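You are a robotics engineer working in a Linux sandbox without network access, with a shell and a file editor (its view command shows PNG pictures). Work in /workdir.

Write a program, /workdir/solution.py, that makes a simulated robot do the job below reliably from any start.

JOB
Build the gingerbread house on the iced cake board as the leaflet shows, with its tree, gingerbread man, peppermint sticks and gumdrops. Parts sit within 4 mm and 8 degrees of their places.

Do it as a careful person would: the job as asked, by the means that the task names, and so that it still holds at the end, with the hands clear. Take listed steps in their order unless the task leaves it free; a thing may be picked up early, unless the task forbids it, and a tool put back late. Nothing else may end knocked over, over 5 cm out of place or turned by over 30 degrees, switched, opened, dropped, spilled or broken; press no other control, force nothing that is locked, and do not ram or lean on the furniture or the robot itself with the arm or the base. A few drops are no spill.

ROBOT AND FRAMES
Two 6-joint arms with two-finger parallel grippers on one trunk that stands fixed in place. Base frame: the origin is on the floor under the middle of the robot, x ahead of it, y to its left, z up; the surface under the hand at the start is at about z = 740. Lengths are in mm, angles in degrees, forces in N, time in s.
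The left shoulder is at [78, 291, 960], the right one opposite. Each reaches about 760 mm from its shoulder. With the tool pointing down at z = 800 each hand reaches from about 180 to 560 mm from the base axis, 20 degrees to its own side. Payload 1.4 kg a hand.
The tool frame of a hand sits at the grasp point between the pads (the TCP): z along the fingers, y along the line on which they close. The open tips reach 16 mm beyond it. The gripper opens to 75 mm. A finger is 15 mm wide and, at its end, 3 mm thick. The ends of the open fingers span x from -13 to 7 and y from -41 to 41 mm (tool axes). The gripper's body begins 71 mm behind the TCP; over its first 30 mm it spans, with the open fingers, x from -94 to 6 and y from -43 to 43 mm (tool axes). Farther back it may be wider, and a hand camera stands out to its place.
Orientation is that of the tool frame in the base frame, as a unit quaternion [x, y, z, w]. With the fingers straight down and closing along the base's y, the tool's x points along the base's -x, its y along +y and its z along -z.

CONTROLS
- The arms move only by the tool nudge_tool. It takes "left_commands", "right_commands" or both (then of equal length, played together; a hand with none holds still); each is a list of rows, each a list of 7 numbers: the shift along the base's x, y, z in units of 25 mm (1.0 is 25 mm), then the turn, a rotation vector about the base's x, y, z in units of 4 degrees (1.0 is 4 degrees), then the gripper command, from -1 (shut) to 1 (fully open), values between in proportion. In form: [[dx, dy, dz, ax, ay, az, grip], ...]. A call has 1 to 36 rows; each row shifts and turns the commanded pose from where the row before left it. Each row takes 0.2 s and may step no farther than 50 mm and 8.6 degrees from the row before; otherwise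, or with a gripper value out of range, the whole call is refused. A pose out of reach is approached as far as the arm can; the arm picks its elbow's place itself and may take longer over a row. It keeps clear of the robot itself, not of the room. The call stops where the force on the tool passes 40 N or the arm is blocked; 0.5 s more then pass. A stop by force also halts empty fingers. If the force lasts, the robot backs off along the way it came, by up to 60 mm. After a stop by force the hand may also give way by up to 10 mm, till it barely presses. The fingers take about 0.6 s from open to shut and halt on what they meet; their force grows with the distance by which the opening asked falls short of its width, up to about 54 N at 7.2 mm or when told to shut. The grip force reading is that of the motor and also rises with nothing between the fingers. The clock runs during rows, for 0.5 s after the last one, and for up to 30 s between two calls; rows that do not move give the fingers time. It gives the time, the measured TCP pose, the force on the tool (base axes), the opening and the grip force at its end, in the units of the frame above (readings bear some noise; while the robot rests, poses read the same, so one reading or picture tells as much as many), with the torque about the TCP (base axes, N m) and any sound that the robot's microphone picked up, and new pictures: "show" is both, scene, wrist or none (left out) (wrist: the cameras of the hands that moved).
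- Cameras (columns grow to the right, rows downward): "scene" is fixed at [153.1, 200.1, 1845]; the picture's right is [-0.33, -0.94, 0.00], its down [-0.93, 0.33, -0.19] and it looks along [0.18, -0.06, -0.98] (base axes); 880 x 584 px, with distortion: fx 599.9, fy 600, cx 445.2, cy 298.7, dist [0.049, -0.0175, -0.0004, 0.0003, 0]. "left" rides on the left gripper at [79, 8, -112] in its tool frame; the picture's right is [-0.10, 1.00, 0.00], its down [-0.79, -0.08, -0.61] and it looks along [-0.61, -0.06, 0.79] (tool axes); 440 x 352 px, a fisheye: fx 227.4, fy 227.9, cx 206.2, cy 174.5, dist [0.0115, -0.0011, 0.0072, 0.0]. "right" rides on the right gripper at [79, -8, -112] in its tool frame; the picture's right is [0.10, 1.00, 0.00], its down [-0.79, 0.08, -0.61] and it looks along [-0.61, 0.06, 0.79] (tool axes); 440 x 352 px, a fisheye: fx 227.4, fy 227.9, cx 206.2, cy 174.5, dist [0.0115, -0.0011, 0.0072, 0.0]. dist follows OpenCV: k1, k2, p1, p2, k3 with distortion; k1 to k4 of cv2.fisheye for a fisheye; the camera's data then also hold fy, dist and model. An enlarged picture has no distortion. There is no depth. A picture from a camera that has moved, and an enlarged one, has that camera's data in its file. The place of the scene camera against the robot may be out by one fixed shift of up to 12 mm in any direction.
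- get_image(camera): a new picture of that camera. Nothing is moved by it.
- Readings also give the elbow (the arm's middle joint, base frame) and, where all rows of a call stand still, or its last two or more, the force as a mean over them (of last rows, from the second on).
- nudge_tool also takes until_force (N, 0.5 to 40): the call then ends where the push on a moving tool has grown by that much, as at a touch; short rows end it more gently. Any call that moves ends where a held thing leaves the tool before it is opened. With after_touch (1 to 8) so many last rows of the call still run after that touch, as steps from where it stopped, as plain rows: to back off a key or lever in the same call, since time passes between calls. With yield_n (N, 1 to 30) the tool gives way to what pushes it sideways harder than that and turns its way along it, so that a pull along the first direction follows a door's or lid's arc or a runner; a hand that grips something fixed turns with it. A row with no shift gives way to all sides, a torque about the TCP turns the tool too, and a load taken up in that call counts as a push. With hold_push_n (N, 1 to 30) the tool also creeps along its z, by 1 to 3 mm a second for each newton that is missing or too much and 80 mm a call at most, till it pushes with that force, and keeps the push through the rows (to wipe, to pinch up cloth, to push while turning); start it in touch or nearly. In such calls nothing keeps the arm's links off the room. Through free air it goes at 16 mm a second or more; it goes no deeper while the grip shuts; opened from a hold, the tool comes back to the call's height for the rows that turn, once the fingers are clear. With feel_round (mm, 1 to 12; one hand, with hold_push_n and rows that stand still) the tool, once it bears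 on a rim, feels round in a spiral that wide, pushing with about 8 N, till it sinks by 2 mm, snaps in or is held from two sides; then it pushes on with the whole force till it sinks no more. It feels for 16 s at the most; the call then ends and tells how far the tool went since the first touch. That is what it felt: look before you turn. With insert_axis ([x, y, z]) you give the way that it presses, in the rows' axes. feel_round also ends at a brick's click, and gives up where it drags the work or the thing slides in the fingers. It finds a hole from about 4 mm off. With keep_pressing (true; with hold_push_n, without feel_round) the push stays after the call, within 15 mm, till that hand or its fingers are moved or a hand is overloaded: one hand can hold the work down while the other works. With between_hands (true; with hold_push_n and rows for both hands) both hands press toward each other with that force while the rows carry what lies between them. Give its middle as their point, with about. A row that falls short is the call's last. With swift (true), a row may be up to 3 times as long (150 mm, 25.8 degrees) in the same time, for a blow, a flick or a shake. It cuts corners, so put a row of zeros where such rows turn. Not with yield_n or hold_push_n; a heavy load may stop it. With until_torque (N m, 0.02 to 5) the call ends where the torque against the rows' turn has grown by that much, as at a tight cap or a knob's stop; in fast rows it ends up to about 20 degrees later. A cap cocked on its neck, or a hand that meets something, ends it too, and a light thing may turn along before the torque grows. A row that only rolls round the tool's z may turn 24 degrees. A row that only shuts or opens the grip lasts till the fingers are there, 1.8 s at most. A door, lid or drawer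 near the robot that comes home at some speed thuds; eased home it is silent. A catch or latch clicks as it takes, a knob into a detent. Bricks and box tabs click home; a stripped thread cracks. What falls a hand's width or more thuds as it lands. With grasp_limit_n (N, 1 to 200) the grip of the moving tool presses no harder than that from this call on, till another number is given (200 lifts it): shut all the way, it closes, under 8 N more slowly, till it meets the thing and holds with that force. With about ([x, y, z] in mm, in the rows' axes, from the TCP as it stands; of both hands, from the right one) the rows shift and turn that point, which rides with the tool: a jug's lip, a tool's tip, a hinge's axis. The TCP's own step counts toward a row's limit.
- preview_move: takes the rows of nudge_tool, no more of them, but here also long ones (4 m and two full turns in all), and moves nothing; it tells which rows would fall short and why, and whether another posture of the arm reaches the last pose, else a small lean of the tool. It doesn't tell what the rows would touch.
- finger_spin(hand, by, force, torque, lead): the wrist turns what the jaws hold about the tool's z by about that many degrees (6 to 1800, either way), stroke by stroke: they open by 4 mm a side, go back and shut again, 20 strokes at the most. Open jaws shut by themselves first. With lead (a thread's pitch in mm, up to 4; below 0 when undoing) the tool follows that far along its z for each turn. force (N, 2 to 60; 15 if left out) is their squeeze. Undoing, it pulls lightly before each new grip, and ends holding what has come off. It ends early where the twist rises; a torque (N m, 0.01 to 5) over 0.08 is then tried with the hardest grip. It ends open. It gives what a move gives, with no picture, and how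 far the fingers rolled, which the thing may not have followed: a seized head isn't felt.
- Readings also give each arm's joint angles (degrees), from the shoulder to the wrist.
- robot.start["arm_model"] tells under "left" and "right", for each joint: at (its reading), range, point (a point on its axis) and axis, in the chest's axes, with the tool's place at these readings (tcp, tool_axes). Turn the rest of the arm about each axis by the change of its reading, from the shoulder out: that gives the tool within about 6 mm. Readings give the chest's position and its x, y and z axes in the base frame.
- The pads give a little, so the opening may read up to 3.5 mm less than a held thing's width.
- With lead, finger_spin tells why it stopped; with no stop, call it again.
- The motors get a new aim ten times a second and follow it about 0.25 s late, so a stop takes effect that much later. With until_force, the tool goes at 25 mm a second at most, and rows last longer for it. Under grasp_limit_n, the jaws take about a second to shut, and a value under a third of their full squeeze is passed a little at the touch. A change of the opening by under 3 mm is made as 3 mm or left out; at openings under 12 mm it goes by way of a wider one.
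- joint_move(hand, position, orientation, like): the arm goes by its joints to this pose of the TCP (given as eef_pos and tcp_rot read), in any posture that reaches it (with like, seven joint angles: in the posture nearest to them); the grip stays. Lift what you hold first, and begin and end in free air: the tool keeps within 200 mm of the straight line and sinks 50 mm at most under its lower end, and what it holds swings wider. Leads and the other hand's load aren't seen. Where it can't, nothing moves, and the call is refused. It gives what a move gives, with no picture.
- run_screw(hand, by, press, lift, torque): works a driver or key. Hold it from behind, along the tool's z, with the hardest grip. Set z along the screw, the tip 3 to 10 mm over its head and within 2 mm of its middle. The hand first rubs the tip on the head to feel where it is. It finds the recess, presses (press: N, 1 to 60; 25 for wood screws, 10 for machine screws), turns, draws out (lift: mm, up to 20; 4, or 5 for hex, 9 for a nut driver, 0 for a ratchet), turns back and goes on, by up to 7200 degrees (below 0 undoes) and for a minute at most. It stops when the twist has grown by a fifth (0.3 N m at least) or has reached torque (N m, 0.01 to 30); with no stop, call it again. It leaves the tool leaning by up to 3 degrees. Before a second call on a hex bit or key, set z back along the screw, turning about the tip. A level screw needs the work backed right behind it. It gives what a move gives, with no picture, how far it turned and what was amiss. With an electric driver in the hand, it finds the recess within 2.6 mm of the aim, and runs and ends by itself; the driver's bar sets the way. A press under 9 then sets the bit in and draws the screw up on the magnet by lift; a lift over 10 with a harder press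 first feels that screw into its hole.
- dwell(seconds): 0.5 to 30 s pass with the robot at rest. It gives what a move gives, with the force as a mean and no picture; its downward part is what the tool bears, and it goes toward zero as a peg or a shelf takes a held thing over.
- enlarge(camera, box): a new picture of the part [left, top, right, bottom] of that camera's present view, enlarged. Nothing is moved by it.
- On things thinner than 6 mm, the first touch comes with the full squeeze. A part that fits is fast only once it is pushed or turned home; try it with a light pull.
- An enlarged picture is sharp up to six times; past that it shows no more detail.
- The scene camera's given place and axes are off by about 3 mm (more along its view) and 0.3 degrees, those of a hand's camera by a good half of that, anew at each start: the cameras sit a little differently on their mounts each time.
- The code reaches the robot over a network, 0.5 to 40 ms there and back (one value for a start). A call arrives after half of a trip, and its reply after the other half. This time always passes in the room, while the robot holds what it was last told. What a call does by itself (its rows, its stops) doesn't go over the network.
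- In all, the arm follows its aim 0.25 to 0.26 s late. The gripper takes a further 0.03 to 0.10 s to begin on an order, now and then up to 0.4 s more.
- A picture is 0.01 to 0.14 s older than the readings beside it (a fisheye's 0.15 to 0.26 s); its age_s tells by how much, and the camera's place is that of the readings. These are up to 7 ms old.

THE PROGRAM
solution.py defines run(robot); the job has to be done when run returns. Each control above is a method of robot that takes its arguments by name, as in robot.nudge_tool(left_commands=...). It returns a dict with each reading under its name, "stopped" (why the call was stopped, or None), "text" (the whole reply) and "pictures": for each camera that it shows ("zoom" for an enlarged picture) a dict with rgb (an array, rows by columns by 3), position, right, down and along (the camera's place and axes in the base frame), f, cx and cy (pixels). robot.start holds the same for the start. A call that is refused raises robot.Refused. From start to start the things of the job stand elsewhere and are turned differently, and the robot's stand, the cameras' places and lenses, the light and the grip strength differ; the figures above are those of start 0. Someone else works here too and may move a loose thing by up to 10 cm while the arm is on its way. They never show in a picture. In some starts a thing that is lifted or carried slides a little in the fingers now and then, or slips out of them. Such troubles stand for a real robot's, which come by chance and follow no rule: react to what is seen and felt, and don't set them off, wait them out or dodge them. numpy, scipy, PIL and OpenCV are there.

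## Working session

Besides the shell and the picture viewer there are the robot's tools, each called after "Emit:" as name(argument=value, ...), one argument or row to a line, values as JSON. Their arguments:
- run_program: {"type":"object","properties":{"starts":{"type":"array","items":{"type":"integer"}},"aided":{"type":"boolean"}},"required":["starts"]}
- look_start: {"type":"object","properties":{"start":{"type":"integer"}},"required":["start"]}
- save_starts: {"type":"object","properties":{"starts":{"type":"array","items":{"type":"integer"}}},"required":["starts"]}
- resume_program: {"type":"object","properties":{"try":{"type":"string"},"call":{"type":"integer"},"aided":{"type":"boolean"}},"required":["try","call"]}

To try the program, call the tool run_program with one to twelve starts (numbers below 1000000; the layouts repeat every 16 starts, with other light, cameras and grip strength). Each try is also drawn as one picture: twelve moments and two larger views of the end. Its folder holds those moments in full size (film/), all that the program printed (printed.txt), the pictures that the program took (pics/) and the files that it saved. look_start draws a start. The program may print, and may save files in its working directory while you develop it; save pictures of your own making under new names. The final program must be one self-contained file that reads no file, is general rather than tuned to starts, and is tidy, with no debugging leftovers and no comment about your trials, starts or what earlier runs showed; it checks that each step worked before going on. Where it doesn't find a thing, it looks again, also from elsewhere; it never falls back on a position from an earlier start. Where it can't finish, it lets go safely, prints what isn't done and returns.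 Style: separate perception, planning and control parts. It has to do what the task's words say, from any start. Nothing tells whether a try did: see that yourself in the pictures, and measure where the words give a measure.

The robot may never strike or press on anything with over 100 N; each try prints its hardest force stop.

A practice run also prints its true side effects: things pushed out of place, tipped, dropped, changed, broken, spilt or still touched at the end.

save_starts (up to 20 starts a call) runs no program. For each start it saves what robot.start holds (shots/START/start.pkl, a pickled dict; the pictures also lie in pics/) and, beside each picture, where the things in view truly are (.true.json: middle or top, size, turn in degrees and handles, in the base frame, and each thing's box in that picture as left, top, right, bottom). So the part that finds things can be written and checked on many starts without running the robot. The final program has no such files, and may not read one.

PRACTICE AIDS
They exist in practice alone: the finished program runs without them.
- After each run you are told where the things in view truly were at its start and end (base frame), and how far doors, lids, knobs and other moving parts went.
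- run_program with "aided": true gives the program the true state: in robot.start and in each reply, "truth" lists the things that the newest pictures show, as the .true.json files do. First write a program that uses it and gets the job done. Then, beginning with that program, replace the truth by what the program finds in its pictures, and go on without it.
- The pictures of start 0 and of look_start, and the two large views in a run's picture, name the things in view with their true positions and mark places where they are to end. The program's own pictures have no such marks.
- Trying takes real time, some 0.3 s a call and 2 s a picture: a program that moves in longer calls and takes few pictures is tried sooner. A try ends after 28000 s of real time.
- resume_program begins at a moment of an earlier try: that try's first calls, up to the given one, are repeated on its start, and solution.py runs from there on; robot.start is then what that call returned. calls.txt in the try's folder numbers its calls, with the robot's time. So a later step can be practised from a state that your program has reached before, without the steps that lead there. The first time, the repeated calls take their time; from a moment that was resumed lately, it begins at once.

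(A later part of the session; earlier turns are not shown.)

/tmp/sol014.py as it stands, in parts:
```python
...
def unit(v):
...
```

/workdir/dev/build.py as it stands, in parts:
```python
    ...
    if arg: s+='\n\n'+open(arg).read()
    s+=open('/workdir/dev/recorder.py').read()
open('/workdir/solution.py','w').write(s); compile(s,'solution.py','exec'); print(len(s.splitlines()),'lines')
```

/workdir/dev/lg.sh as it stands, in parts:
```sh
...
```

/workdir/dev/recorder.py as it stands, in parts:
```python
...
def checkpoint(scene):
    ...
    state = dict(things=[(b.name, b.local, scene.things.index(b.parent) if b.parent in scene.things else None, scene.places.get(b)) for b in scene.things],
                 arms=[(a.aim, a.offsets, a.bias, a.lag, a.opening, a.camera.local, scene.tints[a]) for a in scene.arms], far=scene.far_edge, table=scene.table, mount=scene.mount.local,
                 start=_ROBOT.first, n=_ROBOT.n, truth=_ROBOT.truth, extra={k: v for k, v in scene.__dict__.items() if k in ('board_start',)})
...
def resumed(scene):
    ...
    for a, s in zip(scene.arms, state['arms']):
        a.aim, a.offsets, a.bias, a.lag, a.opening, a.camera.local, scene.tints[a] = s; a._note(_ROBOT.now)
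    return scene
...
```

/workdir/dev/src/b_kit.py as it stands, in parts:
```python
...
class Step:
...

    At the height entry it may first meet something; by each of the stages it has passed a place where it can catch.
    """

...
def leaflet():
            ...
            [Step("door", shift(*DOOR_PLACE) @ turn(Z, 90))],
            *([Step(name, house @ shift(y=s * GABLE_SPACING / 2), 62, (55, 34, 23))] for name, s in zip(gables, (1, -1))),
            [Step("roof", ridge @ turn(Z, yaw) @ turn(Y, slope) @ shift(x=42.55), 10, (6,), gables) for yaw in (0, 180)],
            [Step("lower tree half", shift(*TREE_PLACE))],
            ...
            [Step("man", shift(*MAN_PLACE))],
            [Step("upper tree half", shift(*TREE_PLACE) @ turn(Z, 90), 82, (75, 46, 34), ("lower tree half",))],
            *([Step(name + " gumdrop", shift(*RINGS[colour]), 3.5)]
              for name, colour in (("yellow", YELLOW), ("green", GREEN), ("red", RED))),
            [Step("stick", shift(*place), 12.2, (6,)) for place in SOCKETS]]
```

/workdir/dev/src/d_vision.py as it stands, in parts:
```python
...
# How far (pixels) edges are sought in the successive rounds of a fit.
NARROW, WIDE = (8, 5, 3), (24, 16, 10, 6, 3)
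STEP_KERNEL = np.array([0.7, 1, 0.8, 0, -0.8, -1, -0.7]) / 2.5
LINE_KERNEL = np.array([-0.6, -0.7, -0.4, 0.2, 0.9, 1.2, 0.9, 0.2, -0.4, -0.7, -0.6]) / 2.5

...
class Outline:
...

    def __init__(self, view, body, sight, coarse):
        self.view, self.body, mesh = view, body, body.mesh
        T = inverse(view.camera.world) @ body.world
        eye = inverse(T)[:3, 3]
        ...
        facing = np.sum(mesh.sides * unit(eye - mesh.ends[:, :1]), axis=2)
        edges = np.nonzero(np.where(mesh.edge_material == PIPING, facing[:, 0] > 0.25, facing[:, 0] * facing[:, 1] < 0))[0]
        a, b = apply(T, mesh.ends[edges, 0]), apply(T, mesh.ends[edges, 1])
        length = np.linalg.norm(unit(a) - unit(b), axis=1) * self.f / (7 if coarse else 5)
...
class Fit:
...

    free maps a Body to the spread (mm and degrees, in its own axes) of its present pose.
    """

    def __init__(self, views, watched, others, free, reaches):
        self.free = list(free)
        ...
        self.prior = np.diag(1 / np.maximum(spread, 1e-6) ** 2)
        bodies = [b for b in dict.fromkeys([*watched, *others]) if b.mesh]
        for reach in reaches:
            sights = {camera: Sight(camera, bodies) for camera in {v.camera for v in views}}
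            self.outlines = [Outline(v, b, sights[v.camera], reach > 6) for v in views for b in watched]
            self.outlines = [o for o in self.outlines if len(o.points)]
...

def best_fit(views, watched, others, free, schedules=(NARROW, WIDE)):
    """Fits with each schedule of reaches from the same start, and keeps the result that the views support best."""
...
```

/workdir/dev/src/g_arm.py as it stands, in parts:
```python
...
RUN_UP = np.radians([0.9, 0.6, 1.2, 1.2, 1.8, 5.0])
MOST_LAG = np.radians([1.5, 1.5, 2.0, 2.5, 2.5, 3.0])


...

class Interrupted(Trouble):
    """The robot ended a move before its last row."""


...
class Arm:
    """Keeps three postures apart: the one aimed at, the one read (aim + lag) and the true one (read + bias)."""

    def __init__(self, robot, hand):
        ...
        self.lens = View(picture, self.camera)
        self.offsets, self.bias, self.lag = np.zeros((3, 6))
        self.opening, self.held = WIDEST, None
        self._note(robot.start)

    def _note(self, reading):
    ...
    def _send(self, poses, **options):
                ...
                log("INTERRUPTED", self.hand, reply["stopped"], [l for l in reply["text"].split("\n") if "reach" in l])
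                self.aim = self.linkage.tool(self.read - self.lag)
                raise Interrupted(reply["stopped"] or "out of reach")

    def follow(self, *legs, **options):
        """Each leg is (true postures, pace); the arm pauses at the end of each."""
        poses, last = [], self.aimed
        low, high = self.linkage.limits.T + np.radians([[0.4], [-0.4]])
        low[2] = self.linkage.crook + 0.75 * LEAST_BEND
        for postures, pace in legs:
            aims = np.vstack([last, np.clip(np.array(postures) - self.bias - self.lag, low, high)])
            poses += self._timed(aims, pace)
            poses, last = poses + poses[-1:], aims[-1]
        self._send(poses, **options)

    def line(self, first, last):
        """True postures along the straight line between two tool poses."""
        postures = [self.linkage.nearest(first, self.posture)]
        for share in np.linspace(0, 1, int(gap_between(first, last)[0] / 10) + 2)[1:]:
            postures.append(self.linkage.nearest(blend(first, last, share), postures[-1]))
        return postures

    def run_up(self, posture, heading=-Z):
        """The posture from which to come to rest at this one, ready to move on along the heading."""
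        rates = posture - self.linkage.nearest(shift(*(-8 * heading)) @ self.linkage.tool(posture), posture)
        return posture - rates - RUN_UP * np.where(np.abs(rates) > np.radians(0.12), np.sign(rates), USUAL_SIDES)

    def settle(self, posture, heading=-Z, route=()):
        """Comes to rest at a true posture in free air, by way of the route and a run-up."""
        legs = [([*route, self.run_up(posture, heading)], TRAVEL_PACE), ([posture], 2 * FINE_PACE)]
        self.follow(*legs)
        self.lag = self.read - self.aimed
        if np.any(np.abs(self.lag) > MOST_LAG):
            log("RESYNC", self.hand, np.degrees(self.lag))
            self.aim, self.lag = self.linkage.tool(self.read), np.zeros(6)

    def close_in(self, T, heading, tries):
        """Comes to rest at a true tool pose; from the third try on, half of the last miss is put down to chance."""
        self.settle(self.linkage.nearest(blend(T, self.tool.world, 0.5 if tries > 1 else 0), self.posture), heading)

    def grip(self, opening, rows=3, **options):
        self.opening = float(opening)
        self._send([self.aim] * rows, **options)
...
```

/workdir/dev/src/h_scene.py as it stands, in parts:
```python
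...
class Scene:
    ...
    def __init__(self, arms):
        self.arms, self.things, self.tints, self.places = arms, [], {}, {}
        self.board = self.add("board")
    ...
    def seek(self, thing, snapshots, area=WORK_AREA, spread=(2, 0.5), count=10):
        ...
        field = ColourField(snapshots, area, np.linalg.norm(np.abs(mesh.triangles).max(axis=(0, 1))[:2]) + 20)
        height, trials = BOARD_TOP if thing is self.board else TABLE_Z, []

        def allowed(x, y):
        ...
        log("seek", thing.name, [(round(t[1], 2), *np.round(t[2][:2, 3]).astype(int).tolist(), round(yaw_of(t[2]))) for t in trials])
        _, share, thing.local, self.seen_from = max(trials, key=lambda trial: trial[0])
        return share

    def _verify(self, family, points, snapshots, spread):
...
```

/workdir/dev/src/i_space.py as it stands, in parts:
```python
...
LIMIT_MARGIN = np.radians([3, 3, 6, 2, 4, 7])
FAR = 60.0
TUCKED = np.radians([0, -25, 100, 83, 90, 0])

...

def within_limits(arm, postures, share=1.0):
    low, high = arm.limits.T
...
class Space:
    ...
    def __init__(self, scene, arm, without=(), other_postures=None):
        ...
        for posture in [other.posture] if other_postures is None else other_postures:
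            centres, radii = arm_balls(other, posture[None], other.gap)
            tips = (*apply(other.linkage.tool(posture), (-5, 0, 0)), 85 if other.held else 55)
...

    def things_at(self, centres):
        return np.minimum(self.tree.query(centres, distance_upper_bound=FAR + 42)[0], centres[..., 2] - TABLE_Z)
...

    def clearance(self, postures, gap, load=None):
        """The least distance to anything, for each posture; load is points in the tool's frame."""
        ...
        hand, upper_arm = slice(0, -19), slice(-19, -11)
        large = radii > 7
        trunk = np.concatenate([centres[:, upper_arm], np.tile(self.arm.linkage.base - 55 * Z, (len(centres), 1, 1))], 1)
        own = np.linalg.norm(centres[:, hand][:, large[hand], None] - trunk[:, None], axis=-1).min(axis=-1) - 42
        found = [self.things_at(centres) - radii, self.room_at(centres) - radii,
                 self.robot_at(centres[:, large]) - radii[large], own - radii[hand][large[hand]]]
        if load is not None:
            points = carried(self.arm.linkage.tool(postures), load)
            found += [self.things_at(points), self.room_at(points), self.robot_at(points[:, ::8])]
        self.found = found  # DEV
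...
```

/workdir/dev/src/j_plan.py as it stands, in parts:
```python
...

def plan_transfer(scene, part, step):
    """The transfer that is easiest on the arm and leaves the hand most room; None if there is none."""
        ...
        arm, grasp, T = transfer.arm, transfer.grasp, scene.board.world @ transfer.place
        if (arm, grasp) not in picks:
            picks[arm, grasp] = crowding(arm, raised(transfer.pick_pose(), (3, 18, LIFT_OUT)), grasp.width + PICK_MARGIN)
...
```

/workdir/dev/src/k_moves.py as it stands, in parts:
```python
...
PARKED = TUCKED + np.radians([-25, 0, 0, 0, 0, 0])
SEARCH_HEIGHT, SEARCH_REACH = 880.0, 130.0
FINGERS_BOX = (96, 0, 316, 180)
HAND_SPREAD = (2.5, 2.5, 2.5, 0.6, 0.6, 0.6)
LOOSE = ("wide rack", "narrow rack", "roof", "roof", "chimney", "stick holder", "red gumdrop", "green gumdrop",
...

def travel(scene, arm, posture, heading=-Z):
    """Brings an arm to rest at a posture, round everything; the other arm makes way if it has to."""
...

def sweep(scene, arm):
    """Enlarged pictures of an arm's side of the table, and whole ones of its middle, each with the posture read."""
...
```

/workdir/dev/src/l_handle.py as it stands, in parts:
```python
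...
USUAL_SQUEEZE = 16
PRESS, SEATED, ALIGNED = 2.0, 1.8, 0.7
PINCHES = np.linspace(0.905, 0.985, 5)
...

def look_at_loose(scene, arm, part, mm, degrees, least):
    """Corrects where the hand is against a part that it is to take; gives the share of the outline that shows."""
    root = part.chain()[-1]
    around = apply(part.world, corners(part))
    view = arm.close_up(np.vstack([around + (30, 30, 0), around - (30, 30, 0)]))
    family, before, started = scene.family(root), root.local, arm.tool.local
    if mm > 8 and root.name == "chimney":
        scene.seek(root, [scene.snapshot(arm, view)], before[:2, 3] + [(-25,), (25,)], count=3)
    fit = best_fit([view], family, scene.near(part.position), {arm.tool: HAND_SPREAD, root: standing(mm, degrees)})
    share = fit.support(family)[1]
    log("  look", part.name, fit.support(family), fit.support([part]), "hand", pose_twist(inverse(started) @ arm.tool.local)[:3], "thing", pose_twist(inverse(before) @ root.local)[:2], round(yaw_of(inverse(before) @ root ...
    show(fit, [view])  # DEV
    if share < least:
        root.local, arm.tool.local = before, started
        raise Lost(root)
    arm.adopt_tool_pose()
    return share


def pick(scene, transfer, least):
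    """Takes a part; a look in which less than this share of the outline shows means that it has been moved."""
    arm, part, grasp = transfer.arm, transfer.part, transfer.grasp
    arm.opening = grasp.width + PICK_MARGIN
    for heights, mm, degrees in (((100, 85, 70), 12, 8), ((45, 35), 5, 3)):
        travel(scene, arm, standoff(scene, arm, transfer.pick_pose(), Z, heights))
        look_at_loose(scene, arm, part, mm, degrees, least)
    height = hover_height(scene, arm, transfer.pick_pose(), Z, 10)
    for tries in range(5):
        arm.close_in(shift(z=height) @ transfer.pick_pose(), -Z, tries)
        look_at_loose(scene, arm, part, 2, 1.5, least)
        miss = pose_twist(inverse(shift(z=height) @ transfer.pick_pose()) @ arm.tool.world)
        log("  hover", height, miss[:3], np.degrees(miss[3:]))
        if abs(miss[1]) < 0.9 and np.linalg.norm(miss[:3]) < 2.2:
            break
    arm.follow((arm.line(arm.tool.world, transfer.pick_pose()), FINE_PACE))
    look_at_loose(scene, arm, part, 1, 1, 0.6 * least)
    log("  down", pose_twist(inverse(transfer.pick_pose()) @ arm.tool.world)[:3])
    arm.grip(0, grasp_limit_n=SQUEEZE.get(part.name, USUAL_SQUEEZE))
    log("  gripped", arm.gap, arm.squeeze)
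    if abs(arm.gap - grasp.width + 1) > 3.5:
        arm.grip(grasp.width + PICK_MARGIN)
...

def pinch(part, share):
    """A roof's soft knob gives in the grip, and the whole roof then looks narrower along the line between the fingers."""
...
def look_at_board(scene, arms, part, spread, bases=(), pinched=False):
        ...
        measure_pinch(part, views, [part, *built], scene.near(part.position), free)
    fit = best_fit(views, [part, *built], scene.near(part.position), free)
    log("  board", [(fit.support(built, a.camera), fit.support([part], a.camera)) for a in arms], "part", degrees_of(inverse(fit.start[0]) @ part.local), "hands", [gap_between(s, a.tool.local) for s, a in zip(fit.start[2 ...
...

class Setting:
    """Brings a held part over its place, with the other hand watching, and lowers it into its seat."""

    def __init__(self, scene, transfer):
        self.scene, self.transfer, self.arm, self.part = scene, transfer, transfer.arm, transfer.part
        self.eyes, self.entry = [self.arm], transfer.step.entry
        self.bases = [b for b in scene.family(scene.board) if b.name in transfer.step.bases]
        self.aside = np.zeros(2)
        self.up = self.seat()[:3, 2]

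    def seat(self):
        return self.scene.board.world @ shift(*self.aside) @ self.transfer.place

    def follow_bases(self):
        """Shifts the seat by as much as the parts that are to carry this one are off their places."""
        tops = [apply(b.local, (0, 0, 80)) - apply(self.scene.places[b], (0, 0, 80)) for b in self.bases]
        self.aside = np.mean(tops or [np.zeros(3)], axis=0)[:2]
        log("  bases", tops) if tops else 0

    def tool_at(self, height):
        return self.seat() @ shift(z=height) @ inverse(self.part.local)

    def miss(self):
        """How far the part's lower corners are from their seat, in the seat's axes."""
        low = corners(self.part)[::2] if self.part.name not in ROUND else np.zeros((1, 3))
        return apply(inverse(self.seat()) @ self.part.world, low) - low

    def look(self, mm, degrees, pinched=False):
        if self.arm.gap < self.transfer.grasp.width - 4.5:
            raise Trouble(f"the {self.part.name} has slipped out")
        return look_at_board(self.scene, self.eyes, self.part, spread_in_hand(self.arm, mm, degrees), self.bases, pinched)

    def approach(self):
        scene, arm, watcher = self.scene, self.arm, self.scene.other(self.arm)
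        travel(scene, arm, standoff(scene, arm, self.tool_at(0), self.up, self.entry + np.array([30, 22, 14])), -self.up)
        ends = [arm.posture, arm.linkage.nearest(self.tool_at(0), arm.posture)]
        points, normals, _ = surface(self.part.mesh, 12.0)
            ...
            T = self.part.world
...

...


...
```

```bash
cd /workdir/dev; cat ed.py; cat > /tmp/e.py <<'E'
from ed import *
f='src/g_arm.py'
sub(f,'''MOST_LAG = np.radians([1.5, 1.5, 2.0, 2.5, 2.5, 3.0])
''','''FRICTION, SLACK = np.radians([0.1, 0.4, 0.2, 0.55, 0.25, 0.2]), np.radians(0.15)
MOST_SAG = np.radians([1.5, 1.5, 2.5, 2.5, 2.5, 3.0])
CREEP_STEP, CREEP_GAIN, ARRIVED = 3.3, 0.55, 0.6
# How far the tool may fall behind its aim before it counts as held up; the arm presses with about 0.8 N for each mm.
STALL, SOFT_STALL = 7.5, 4.0
''')
sub(f,'''    """Keeps three postures apart: the one aimed at, the one read (aim + lag) and the true one (read + bias)."""''',
'''    """One arm. Its true posture is the one read + bias; the one read is the one aimed at + sag - friction."""''')
sub(f,'''        self.offsets, self.bias, self.lag = np.zeros((3, 6))
        self.opening, self.held = WIDEST, None
        self._note(robot.start)
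''','''        self.offsets, self.bias, self.sag, self.sides = np.zeros((4, 6))
        self.opening, self.held = WIDEST, None
        self._note(robot.start)
        self.wanted = self.read
''')
sub(f,'''                self.aim = self.linkage.tool(self.read - self.lag)
                raise Interrupted(reply["stopped"] or "out of reach")
''','''                self.aim, self.wanted = self.linkage.tool(self.read), self.read
                raise Interrupted(reply["stopped"] or "out of reach")

    def _aims(self, postures):
        """The aims for true postures: each joint is led by its friction, in the way that it turns next."""
        aims = []
        for posture in np.array(postures) - self.bias:
            self.sides = np.clip(self.sides + (posture - self.wanted) / SLACK, -1, 1)
            aims += [q - self.sag + FRICTION * self.sides for q in (self.wanted, posture)]
            self.wanted = posture
        low, high = self.linkage.limits.T + np.radians([[0.4], [-0.4]])
        low[2] = self.linkage.crook + 0.75 * LEAST_BEND
        return np.clip(aims, low, high)
''')
between(f,'''        poses, last = [], self.aimed
''','''    def run_up''','''        poses, last = [], self.aimed
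        for postures, pace in legs:
            aims = np.vstack([last, self._aims(postures)])
            poses += self._timed(aims, pace)
            poses, last = poses + poses[-1:], aims[-1]
        self._send(poses, **options)

    def line(self, last):
        """True postures along the straight line to a tool pose."""
        postures = [self.wanted + self.bias]
        first = self.linkage.tool(postures[0])
        for share in np.linspace(0, 1, int(gap_between(first, last)[0] / 10) + 2)[1:]:
            postures.append(self.linkage.nearest(blend(first, last, share), postures[-1]))
        return postures[1:]

    def creep(self, first, last, point=(0, 0, 0), stall=STALL):
        """Goes along the line between two true tool poses in short steps, keeping a point of the tool on its track.

        Tells whether the point arrived; it has not if it fell behind by stall.
        """
        start, way = apply(first, point), apply(last, point) - apply(first, point)
        heading, length = unit(way), np.linalg.norm(way)
        led = (apply(self.linkage.tool(self.wanted + self.bias), point) - start) @ heading
        while (done := (apply(self.tool.world, point) - start) @ heading) < length - ARRIVED:
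            if led - done > stall:
                return False
            led += np.clip(length - done, 1, CREEP_STEP)
            T = blend(first, last, led / length)
            posture = self.linkage.nearest(T, self.posture)
            self._send(self._timed(np.array([self.aimed, self._aims([posture])[-1]]), 1.5 * CAREFUL_PACE))
            miss = apply(self.tool.world, point) - apply(T, point)
            log("      creep", led, miss @ heading, miss - heading * (miss @ heading))
            self.sag = self.sag + CREEP_GAIN * (self.linkage.nearest(shift(*(miss - heading * (miss @ heading))) @ T, posture) - posture)
        return True

''')
between(f,'''        self.lag = self.read - self.aimed
''','''    def close_in''','''        self.sag, self.wanted = self.read - self.aimed + FRICTION * self.sides, self.read
        if np.any(np.abs(self.sag) > MOST_SAG):
            log("RESYNC", self.hand, np.degrees(self.sag))
            self.aim, self.sag = self.linkage.tool(self.read + FRICTION * self.sides), np.zeros(6)

''')
f='recorder.py'
sub(f,'a.bias, a.lag, a.opening, a.camera.local, scene.tints[a]) for','a.bias, a.sag, a.opening, a.camera.local, scene.tints[a]) for')
sub(f,"a.aim, a.offsets, a.bias, a.lag, a.opening, a.camera.local, scene.tints[a] = s; a._note(_ROBOT.now)","a.aim, a.offsets, a.bias, a.sag, a.opening, a.camera.local, scene.tints[a] = s; a._note(_ROBOT.now); a.wanted = a.read")
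sub('state.py','a.lag','a.sag')
sub('lg.sh',"|bases'","|bases|creep'")
f='src/d_vision.py'
sub(f,'''    free maps a Body to the spread (mm and degrees, in its own axes) of its present pose.
    """

    def __init__(self, views, watched, others, free, reaches):''','''    free maps a Body to the spread (mm and degrees, in its own axes) of its present pose. With scatter, a random
    generator, the fit sets out from poses that are drawn from those spreads.
    """

    def __init__(self, views, watched, others, free, reaches, scatter=None):''')
sub(f,'''        bodies = [b for b in dict.fromkeys([*watched, *others]) if b.mesh]
''','''        if scatter:
            for body, change in zip(self.free, scatter.normal(0, 1.5 * spread).reshape(-1, 6)):
                body.local = body.local @ twist_pose(change)
        bodies = [b for b in dict.fromkeys([*watched, *others]) if b.mesh]
''')
sub(f,"Outline(v, b, sights[v.camera], reach > 6)","Outline(v, b, sights[v.camera], reach)")
sub(f,'''    def __init__(self, view, body, sight, coarse):
        self.view, self.body, mesh = view, body, body.mesh
''','''    def __init__(self, view, body, sight, search_reach):
        self.view, self.body, mesh, coarse = view, body, body.mesh, search_reach > 6
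''')
sub(f,'''        edges = np.nonzero(np.where(mesh.edge_material == PIPING, facing[:, 0] > 0.25, facing[:, 0] * facing[:, 1] < 0))[0]
''','''        lines = (facing[:, 0] > 0.25) & (search_reach < 20)
        edges = np.nonzero(np.where(mesh.edge_material == PIPING, lines, facing[:, 0] * facing[:, 1] < 0))[0]
''')
s=open(f).read(); s=s[:s.index('def best_fit')]+'''def best_fit(views, watched, others, free, enough=0.0):
    """The fit that the views support best, of several; more are tried while too little of the first watched body shows."""
    start, results = [b.local for b in free], []
    for reaches, scatter in [(NARROW, None), (WIDE, None), *[(WIDE, np.random.default_rng(0))] * SCATTERED_FITS]:
        for body, local in zip(free, start):
            body.local = local
        fit = Fit(views, watched, others, free, reaches, scatter)
        good, share = fit.support(watched)
        results.append((good * share, fit.support(watched[:1])[1], fit, [b.local for b in free]))
        _, share, fit, poses = max(results, key=lambda result: result[0])
        if len(results) > 1 and share >= enough:
            break
    log("    scattered", len(results), results[1][1], share) if len(results) > 2 else 0
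    for body, local in zip(free, poses):
        body.local = local
    return fit
'''
s=s.replace('''NARROW, WIDE = (8, 5, 3), (24, 16, 10, 6, 3)
''','''NARROW, WIDE = (8, 5, 3), (24, 16, 10, 6, 3)
SCATTERED_FITS = 10
''')
open(f,'w').write(s)
E
./py /tmp/e.py; grep -n "Outline(" *.py src/*.py | grep -v "^src/d_vision" | head
```

```text
def sub(f,a,b,n=1):
    f='/workdir/dev/src/'+f
    s=open(f).read(); assert s.count(a)>=1,(f,a); open(f,'w').write(s.replace(a,b) if n==0 else s.replace(a,b,n))
def between(f,a,b,new):
    """replaces from the start of a up to (not including) b; b=None: to the end"""
    f='/workdir/dev/src/'+f
    s=open(f).read(); i=s.index(a); j=len(s) if b is None else s.index(b,i+1); open(f,'w').write(s[:i]+new+s[j:])Traceback (most recent call last):
  File "/tmp/e.py", line 3, in <module>
    sub(f,'''MOST_LAG = np.radians([1.5, 1.5, 2.0, 2.5, 2.5, 3.0])
    ~~~^^^^^^^^^^^^^^^^^^^^^^^^^^^^^^^^^^^^^^^^^^^^^^^^^^^^^^^^^^^
    ''','''FRICTION, SLACK = np.radians([0.1, 0.4, 0.2, 0.55, 0.25, 0.2]), np.radians(0.15)
    ^^^^^^^^^^^^^^^^^^^^^^^^^^^^^^^^^^^^^^^^^^^^^^^^^^^^^^^^^^^^^^^^^^^^^^^^^^^^^^^^^^^^^^^
    ...<3 lines>...
    STALL, SOFT_STALL = 7.5, 4.0
    ^^^^^^^^^^^^^^^^^^^^^^^^^^^^
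    ''')
    ^^^^
  File "/tmp/ed.py", line 3, in sub
    s=open(f).read(); assert s.count(a)>=1,(f,a); open(f,'w').write(s.replace(a,b) if n==0 else s.replace(a,b,n))
      ~~~~^^^
FileNotFoundError: [Errno 2] No such file or directory: '/workdir/dev/src/src/g_arm.py'
```

```bash
cd /workdir/dev; rm -f /tmp/ed.py; cat > ed.py <<'E'
import os
def path(f): return next(p for p in ('/workdir/dev/src/'+f,'/workdir/dev/'+f) if os.path.exists(p))
def sub(f,a,b,n=1):
    f=path(f)
    s=open(f).read(); assert s.count(a)>=1,(f,a); open(f,'w').write(s.replace(a,b) if n==0 else s.replace(a,b,n))
def between(f,a,b,new):
    """replaces from the start of a up to (not including) b; b=None: to the end"""
    f=path(f)
    s=open(f).read(); i=s.index(a); j=len(s) if b is None else s.index(b,i+1); open(f,'w').write(s[:i]+new+s[j:])
E
cp -r src /tmp/src_ctx6; ./py /tmp/e.py && echo ok
```

```text
ok
```

```bash
cd /workdir/dev; cat > /tmp/e.py <<'E'
from ed import *
f='i_space.py'
sub(f,'FAR = 60.0\n','FAR, ARMS_APART = 60.0, 46.0\n')
sub(f,'''def within_limits(''','''def bulk(arm, postures, gap):
    """Centres and radii of the few large balls by which the arms keep clear of each other."""
    centres, radii = arm_balls(arm, postures, gap)
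    tips = carried(arm.linkage.tool(postures), np.array([(0, 0, 0), (-25, 0, -35)]))
    return np.concatenate([centres[:, radii > 15], tips], axis=1), np.r_[radii[radii > 15], gap / 2 + 12, gap / 2 + 18]


def within_limits(''')
between(f,'''            centres, radii = arm_balls(other,''','''    def things_at''','''            centres, radii = bulk(other, posture[None], other.gap)
            self.others = np.vstack([self.others, np.c_[centres[0], radii]])

''')
sub(f,'''    def clearance(''','''    def apart(self, postures, gap):
        """How much farther from the other arm each posture is than the robot insists on."""
        centres, radii = bulk(self.arm, postures, gap)
        return np.min(self.robot_at(centres) - radii, axis=1) - ARMS_APART

    def clearance(''')
sub(f,'''        large = radii > 7
''','''        large = radii > 7
''')
sub(f,'self.robot_at(centres[:, large]) - radii[large], own','self.apart(postures, gap)[:, None], own')
sub(f,'self.robot_at(points[:, ::8])]','self.robot_at(points[:, ::8]) - 12]')
f='k_moves.py'
between(f,'def travel(scene','def sweep','''def go_by_route(scene, arm, posture, heading, margins):
    """Brings an arm to rest at a posture, with the first of the margins that leaves a way; tells whether it got there."""
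    space, gap = Space(scene, arm), max(arm.gap, arm.opening)
    if space.apart(posture[None], gap)[0] < 12:
        return False
    routes = (space.route(arm.posture, arm.run_up(posture, heading), gap, load_of(arm), margin) for margin in margins)
    stops = next((stops for stops in routes if stops is not None), None)
    if stops is None:
        return False
    arm.set_bias(arm.offsets)
    try:
        arm.settle(posture, heading, stops)
    except FellShort:
        return False
    return True


def travel(scene, arm, posture, heading=-Z):
    """Brings an arm to rest at a posture, round everything; the other arm makes way if it has to."""
    other = scene.other(arm)
    if go_by_route(scene, arm, posture, heading, ROUTE_MARGINS[:2]):
        return
    if not other.held and np.abs(other.posture - PARKED).max() > 0.2:
        go_by_route(scene, other, PARKED, -Z, ROUTE_MARGINS)
    if not go_by_route(scene, arm, posture, heading, ROUTE_MARGINS):
        raise Trouble(f"there is no way for the {arm.hand} arm")


def travel_to_any(scene, arm, postures):
    """Goes to the first of the postures to which there is an easy way; tells whether there was one."""
    return any(np.abs(posture - arm.posture).max() < 1e-6 or go_by_route(scene, arm, posture, -Z, ROUTE_MARGINS[:1])
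               for posture in postures)


''')
sub(f,'SEARCH_HEIGHT, SEARCH_REACH','ROUTE_MARGINS = 22, 12, 6, 0\nSEARCH_HEIGHT, SEARCH_REACH')
sub(f,'HAND_SPREAD = (2.5, 2.5, 2.5, 0.6, 0.6, 0.6)','HAND_SPREAD = np.repeat((2.5, 0.6), 3)')
f='g_arm.py'
sub(f,'''class Interrupted(Trouble):
    """The robot ended a move before its last row."""
''','''class Stopped(Trouble):
    """The robot stopped a move: the hand has met something, or has lost what it held."""


class FellShort(Trouble):
    """The robot ended a move at a pose that it cannot or will not reach."""
''')
sub(f,'raise Interrupted(reply["stopped"] or "out of reach")','raise Stopped(reply["stopped"]) if reply["stopped"] else FellShort(f"the {self.hand} arm does not reach")')
f='b_kit.py'
sub(f,'62, (55, 34, 23))]','62, (50, 35, 18), ("wall",))]')
sub(f,'10, (6,), gables)','10, (5,), gables)')
sub(f,'82, (75, 46, 34),','82, (70, 48, 30),')
sub(f,'12.2, (6,))','12.2)')
sub(f,'''    At the height entry it may first meet something; by each of the stages it has passed a place where it can catch.
''','''    At the height entry it may first meet something. At the stages, before and past places where it can catch, it is
    looked at. The bases are the parts that it fits into.
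''')
f='j_plan.py'
sub(f,'''def plan_transfer(scene, part, step):''','''def plan_transfer(scene, part, step):''')
sub(f,'''        if (arm, grasp) not in picks:''','''        if (part, arm, grasp) in scene.failed:
            continue
        if (arm, grasp) not in picks:''')
f='h_scene.py'
sub(f,'self.arms, self.things, self.tints, self.places = arms, [], {}, {}','self.arms, self.things, self.tints, self.places, self.failed = arms, [], {}, {}, set()')
sub(f,'''        height, trials = BOARD_TOP if thing is self.board else TABLE_Z, []
''','''        height, trials, last_yaw = BOARD_TOP if thing is self.board else TABLE_Z, [], yaw_of(thing.local)
''')
sub(f,'''key=lambda trial: trial[0])
        return share''','''key=lambda trial: trial[0])
        thing.local = thing.local @ turn(Z, period * round((last_yaw - yaw_of(thing.local)) / period))
        return share''')
f='l_handle.py'
sub(f,'PRESS, SEATED, ALIGNED = 2.0, 1.8, 0.7','''PRESS, SEATED = 1.0, 2.5
# How closely (mm) a part is lined up before it goes down, and the shifts tried when it catches.
ALIGNED, USUALLY_ALIGNED = {"roof": (1.4, 0.6), "window gable": (1.2, 0.8), "doorway gable": (1.2, 0.8)}, (1.5, 1.2)
SHIFTS = [(0, 0), (0, 0), (0, 1.2), (0, -1.2), (1.5, 0.6), (-1.5, -0.6), (0, 2.2), (0, -2.2), (-1.5, 1.2), (1.5, -1.2)]''')
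between(f,'def look_at_loose','def pinch(','''def look_at_loose(scene, arm, part, mm, degrees, least):
    """Corrects where the hand is against a part that it is to take; at least this share of the outline has to show."""
    root = part.chain()[-1]
    around = apply(part.world, corners(part))
    view = arm.close_up(np.vstack([around + (30, 30, 0), around - (30, 30, 0)]))
    family, before, started = scene.family(root), root.local, arm.tool.local
    if mm > 8 and root.name == "chimney":
        scene.seek(root, [scene.snapshot(arm, view)], before[:2, 3] + [(-25,), (25,)], count=3)
    free = {arm.tool: HAND_SPREAD * (1.6 if mm > 8 else 1), root: standing(mm, degrees)}
    fit = best_fit([view], family, scene.near(part.position), free, 0.65 * (mm > 3))
    log("  look", part.name, fit.support(family), fit.support([part]), "hand", pose_twist(inverse(started) @ arm.tool.local)[:3], "thing", pose_twist(inverse(before) @ root.local)[:2], round(yaw_of(inverse(before) @ root.local), 1))
    show(fit, [view])  # DEV
    if fit.support(family)[1] < least:
        root.local, arm.tool.local = before, started
        raise Lost(root)
    arm.adopt_tool_pose()


def hover_over(scene, transfer, least):
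    """Brings the open hand to rest just over its grip on a part, looking on the way; gives the height."""
    arm, part = transfer.arm, transfer.part
    arm.opening = transfer.grasp.width + PICK_MARGIN
    for heights, mm, degrees in (((100, 85, 70), 12, 8), ((45, 35), 5, 3)):
        travel(scene, arm, standoff(scene, arm, transfer.pick_pose(), Z, heights))
        look_at_loose(scene, arm, part, mm, degrees, least)
        if not within_limits(arm, arm.linkage.posture(transfer.pick_pose()), 0.2):
            raise Trouble(f"the {part.name} is out of this grip's reach")
    height = hover_height(scene, arm, transfer.pick_pose(), Z, 10)
    for tries in range(5):
        arm.close_in(shift(z=height) @ transfer.pick_pose(), -Z, tries)
        look_at_loose(scene, arm, part, 2, 1.5, least)
        miss = pose_twist(inverse(shift(z=height) @ transfer.pick_pose()) @ arm.tool.world)
        log("  hover", height, miss[:3], np.degrees(miss[3:]))
        if abs(miss[1]) < 1.2 + 0.4 * tries and np.linalg.norm(miss[:3]) < 3 + tries and np.linalg.norm(miss[3:]) < 0.06:
            return height
    raise Trouble(f"the hand does not come to rest over the {part.name}")


def pick(scene, transfer, least):
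    """Takes a part; a look in which less than this share of the outline shows means that it has been moved."""
    arm, part, grasp = transfer.arm, transfer.part, transfer.grasp
    height = hover_over(scene, transfer, least)
    arm.creep(shift(z=height) @ transfer.pick_pose(), transfer.pick_pose())
    look_at_loose(scene, arm, part, 1, 1, 0.6 * least)
    miss = pose_twist(inverse(transfer.pick_pose()) @ arm.tool.world)[:3]
    log("  down", miss)
    if np.linalg.norm(miss) > 5:
        raise Lost(part.chain()[-1])
    arm.grip(0, grasp_limit_n=SQUEEZE.get(part.name, USUAL_SQUEEZE))
    log("  gripped", arm.gap, arm.squeeze)
    if abs(arm.gap - grasp.width + 1) > 3.5:
        arm.grip(grasp.width + PICK_MARGIN)
        raise Lost(part.chain()[-1])
    slide = (inverse(transfer.pick_pose()) @ arm.tool.world)[:3, 3] * (1, 0, 1)
    part.parent, part.local, arm.held = arm.tool, shift(*-slide) @ inverse(grasp.local), part
    if part.name == "roof":
        pinch(part, PINCHES.mean())
    draw_out(arm, part.world[:3, 2], 14, LIFT_OUT, part.local[:3, 3])
    log("  lifted", arm.gap, arm.squeeze)
    view = arm.close_up(apply(part.world, corners(part)))
    fit = best_fit([view], [part], scene.near(part.position), {part: spread_in_hand(arm, 2, 3)})
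    log("  in hand", fit.support([part]), degrees_of(inverse(fit.start[0]) @ part.local))
    show(fit, [view])  # DEV


def draw_out(arm, direction, carefully, in_all, point=(0, 0, 0)):
    """Moves the hand straight out of a tight place: first by creeping, and then freely."""
    start = arm.tool.world
    arm.creep(start, shift(*(carefully * direction)) @ start, point)
    arm.follow((arm.line(shift(*(in_all * direction)) @ start), 2 * FINE_PACE))


''')
sub(f,'fit = best_fit(views, [part, *built], scene.near(part.position), free)','fit = best_fit(views, [part, *built], scene.near(part.position), free, 0.6)')
between(f,'class Setting','def build(','''class Setting:
    """Brings a held part over its place, with the other hand watching, and lowers it into its seat."""

    def __init__(self, scene, transfer):
        self.scene, self.transfer, self.arm, self.part = scene, transfer, transfer.arm, transfer.part
        self.eyes, self.entry = [self.arm], transfer.step.entry
        self.bases = [b for b in scene.family(scene.board) if b.name in transfer.step.bases]
        self.aside, self.trial = np.zeros((2, 2))
        self.up = self.seat()[:3, 2]

    def seat(self):
        return self.scene.board.world @ shift(*self.aside) @ self.transfer.place @ shift(*self.trial)

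    def follow_bases(self):
        """Shifts the seat by as much as the tops of the parts that it fits into are off their places."""
        tops = [apply(b.local, top) - apply(self.scene.places[b], top) for b in self.bases for top in [0.8 * corners(b)[-1] * Z]]
        self.aside = np.mean(tops or [np.zeros(3)], axis=0)[:2]
        log("  bases", tops) if tops else 0

    def tool_at(self, height):
        return self.seat() @ shift(z=height) @ inverse(self.part.local)

    def miss(self):
        """How far the part's lower corners are from their seat, in the seat's axes."""
        low = corners(self.part)[::2] if self.part.name not in ROUND else np.zeros((1, 3))
        return apply(inverse(self.seat()) @ self.part.world, low) - low

    def look(self, mm, degrees, pinched=False):
        if self.arm.gap < self.transfer.grasp.width - 4.5:
            raise Trouble(f"the {self.part.name} has slipped out")
        return look_at_board(self.scene, self.eyes, self.part, spread_in_hand(self.arm, mm, degrees), self.bases, pinched)

    def approach(self):
        scene, arm, watcher = self.scene, self.arm, self.scene.other(self.arm)
        travel(scene, arm, standoff(scene, arm, self.tool_at(0), self.up, self.entry + np.array([30, 22, 14])), -self.up)
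        ends = [arm.posture, arm.linkage.nearest(self.tool_at(0), arm.posture)]
        points, normals, _ = surface(self.part.mesh, 12.0)
        with scene.supposing(self.part, None, self.seat() @ shift(z=self.entry)):
            T = self.part.world
            postures = watching_postures(scene, watcher, apply(T, points), normals @ T[:3, :3].T, other_postures=ends)
        self.eyes = [arm, watcher] if travel_to_any(scene, watcher, postures) else [arm]
        self.look(4, 4, self.part.name == "roof")

    def align(self):
        """Comes to rest over the seat; gives the height."""
        arm, within = self.arm, np.array(ALIGNED.get(self.part.name, USUALLY_ALIGNED))
        height = hover_height(self.scene, arm, self.tool_at(0), self.up, self.entry + 6)
        for tries in range(8):
            arm.close_in(self.tool_at(height), -self.up, tries)
            self.look(1, 1)
            self.follow_bases()
            log("  hover", height, degrees_of(inverse(self.seat()) @ self.part.world), np.abs(self.miss()[:, :2]).max(axis=0), "TRUE", true_place(self.part, self.transfer))
            if np.all(np.abs(self.miss()[:, :2]) < within + 0.2 * tries):
                return height
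        raise Trouble(f"the {self.part.name} does not come to rest over its place")

    def creep(self, first, last, stall=STALL):
        """Moves the part between two heights over its seat, and looks; tells whether the hand got there."""
        arrived = self.arm.creep(self.tool_at(first), self.tool_at(last), self.part.local[:3, 3], stall)
        self.look(1, 1.5)
        log("  moved", last, arrived, degrees_of(inverse(self.seat()) @ self.part.world), "TRUE", true_place(self.part, self.transfer))
        return arrived

    def sink(self, top, depth, within, stalls):
        """Lowers the part, a little harder with each try; tells whether all its lower corners came down that far."""
        for stall in stalls:
            arrived = self.creep(top, depth, stall)
            if self.miss()[:, 2].max() < depth + within:
                return True
            if not arrived and stall == STALL:
                break
        return False

    def lower(self, top):
        """Goes down in stages, so that a part that catches is pressed only lightly; tells whether it is seated."""
        return all(self.sink(top, depth, 3.5, (STALL, STALL)) for depth in self.transfer.step.stages) \\
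            and self.sink(top, -PRESS, PRESS + SEATED, (SOFT_STALL, STALL, STALL))

    def release(self):
        scene, arm, part = self.scene, self.arm, self.part
        arm.grip(self.transfer.grasp.width + PLACE_MARGIN)
        part.attach(scene.board)
        arm.held, part.mesh, scene.places[part] = None, SHAPES[part.name], self.transfer.place
        draw_out(arm, self.up, 24, 45, (0, 0, 10))
        look_at_board(scene, self.eyes, part, (2, 2, 2, 3, 3, 3))
        log("  SET", part.name, degrees_of(inverse(self.transfer.place) @ part.local), "TRUE", true_place(part, self.transfer))

    def carry_out(self):
        self.approach()
        for self.trial in SHIFTS:
            height = self.align()
            if self.lower(height):
                return self.release()
            log("  JAM", self.trial, self.miss()[:, 2])
            self.creep(-10, height)
        raise Trouble(f"the {self.part.name} does not go into its place")


def back_off(scene, arm):
    """Lifts a hand straight up, as far as it readily goes."""
    postures = np.array(arm.line(shift(z=60) @ arm.tool.world))
    reached = np.cumprod(within_limits(arm, postures, 0.2)) > 0
    if reached.any():
        arm.follow((postures[reached], CAREFUL_PACE))


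''')
sub(f,'''            search(scene, lost.thing)
            continue
''','''            search(scene, lost.thing)
            continue
        except Trouble as trouble:
            log("TROUBLE", trouble)
            if transfer.arm.held:
                raise
            scene.failed.add((transfer.part, transfer.arm, transfer.grasp))
            back_off(scene, transfer.arm)
            continue
''')
sub(f,'for least in (0.5, 0.45, 0.35, 0.3):','for least in (0.5, 0.5, 0.45, 0.4, 0.35, 0.3):')
E
./py /tmp/e.py && ./py build.py && cat fake.py | head -40
```

```text
2061 lines
"""a kinematic stand-in for the robot, to check planning code offline"""
import sys; sys.path.insert(0,'/workdir/dev')
import pickle,numpy as np,importlib.util,os
from scipy.spatial.transform import Rotation as Rot
def load(path='/workdir/solution.py'):
    sp=importlib.util.spec_from_file_location('sol',path); m=importlib.util.module_from_spec(sp); sp.loader.exec_module(m); return m
class Fake:
    class Refused(Exception): pass
    def __init__(s,n):
        import json
        s.start=pickle.load(open(f'/workdir/shots/{n}/start.pkl','rb')); s.r=dict(s.start); s.start['truth']=json.load(open(f'/workdir/shots/{n}/pics/000_scene.true.json'))['things']
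    def nudge_tool(s,**k):
        for h in ('left','right'):
            rows=k.get(h+'_commands',[]); assert len(rows)<=36
            for r in rows:
                assert np.linalg.norm(r[:3])<=2 and np.linalg.norm(r[3:6])<=2.15,r
                s.r[h+'_eef_pos']=np.array(s.r[h+'_eef_pos'])+25*np.array(r[:3]); s.r[h+'_tcp_rot']=(Rot.from_rotvec(np.radians(4*np.array(r[3:6])))*Rot.from_quat(s.r[h+'_tcp_rot'])).as_quat()
                s.r[h+'_finger_gap']=(r[6]+1)*37.5; s.r['clock']+=.2
        s.r['clock']+=.5; return dict(s.r,pictures={})
    def get_image(s,camera): return {'pictures':s.start['pictures']}
    def enlarge(s,camera,box): return {'pictures':{'zoom':s.start['pictures'][camera]}}
if __name__=='__main__':
    os.chdir('/tmp'); load().run(Fake(int(sys.argv[1]))); print(open('log.txt').read())
```

```bash
cd /workdir; ls; wc -l dev/src/*
```

```text
dev
pics
runs
shots
solution.py
start0
   188 dev/src/a_geometry.py
   145 dev/src/b_kit.py
    32 dev/src/c_hand.py
   254 dev/src/d_vision.py
   115 dev/src/e_search.py
    86 dev/src/f_kinematics.py
   204 dev/src/g_arm.py
   158 dev/src/h_scene.py
   173 dev/src/i_space.py
   121 dev/src/j_plan.py
   158 dev/src/k_moves.py
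   305 dev/src/l_handle.py
  1939 total
```

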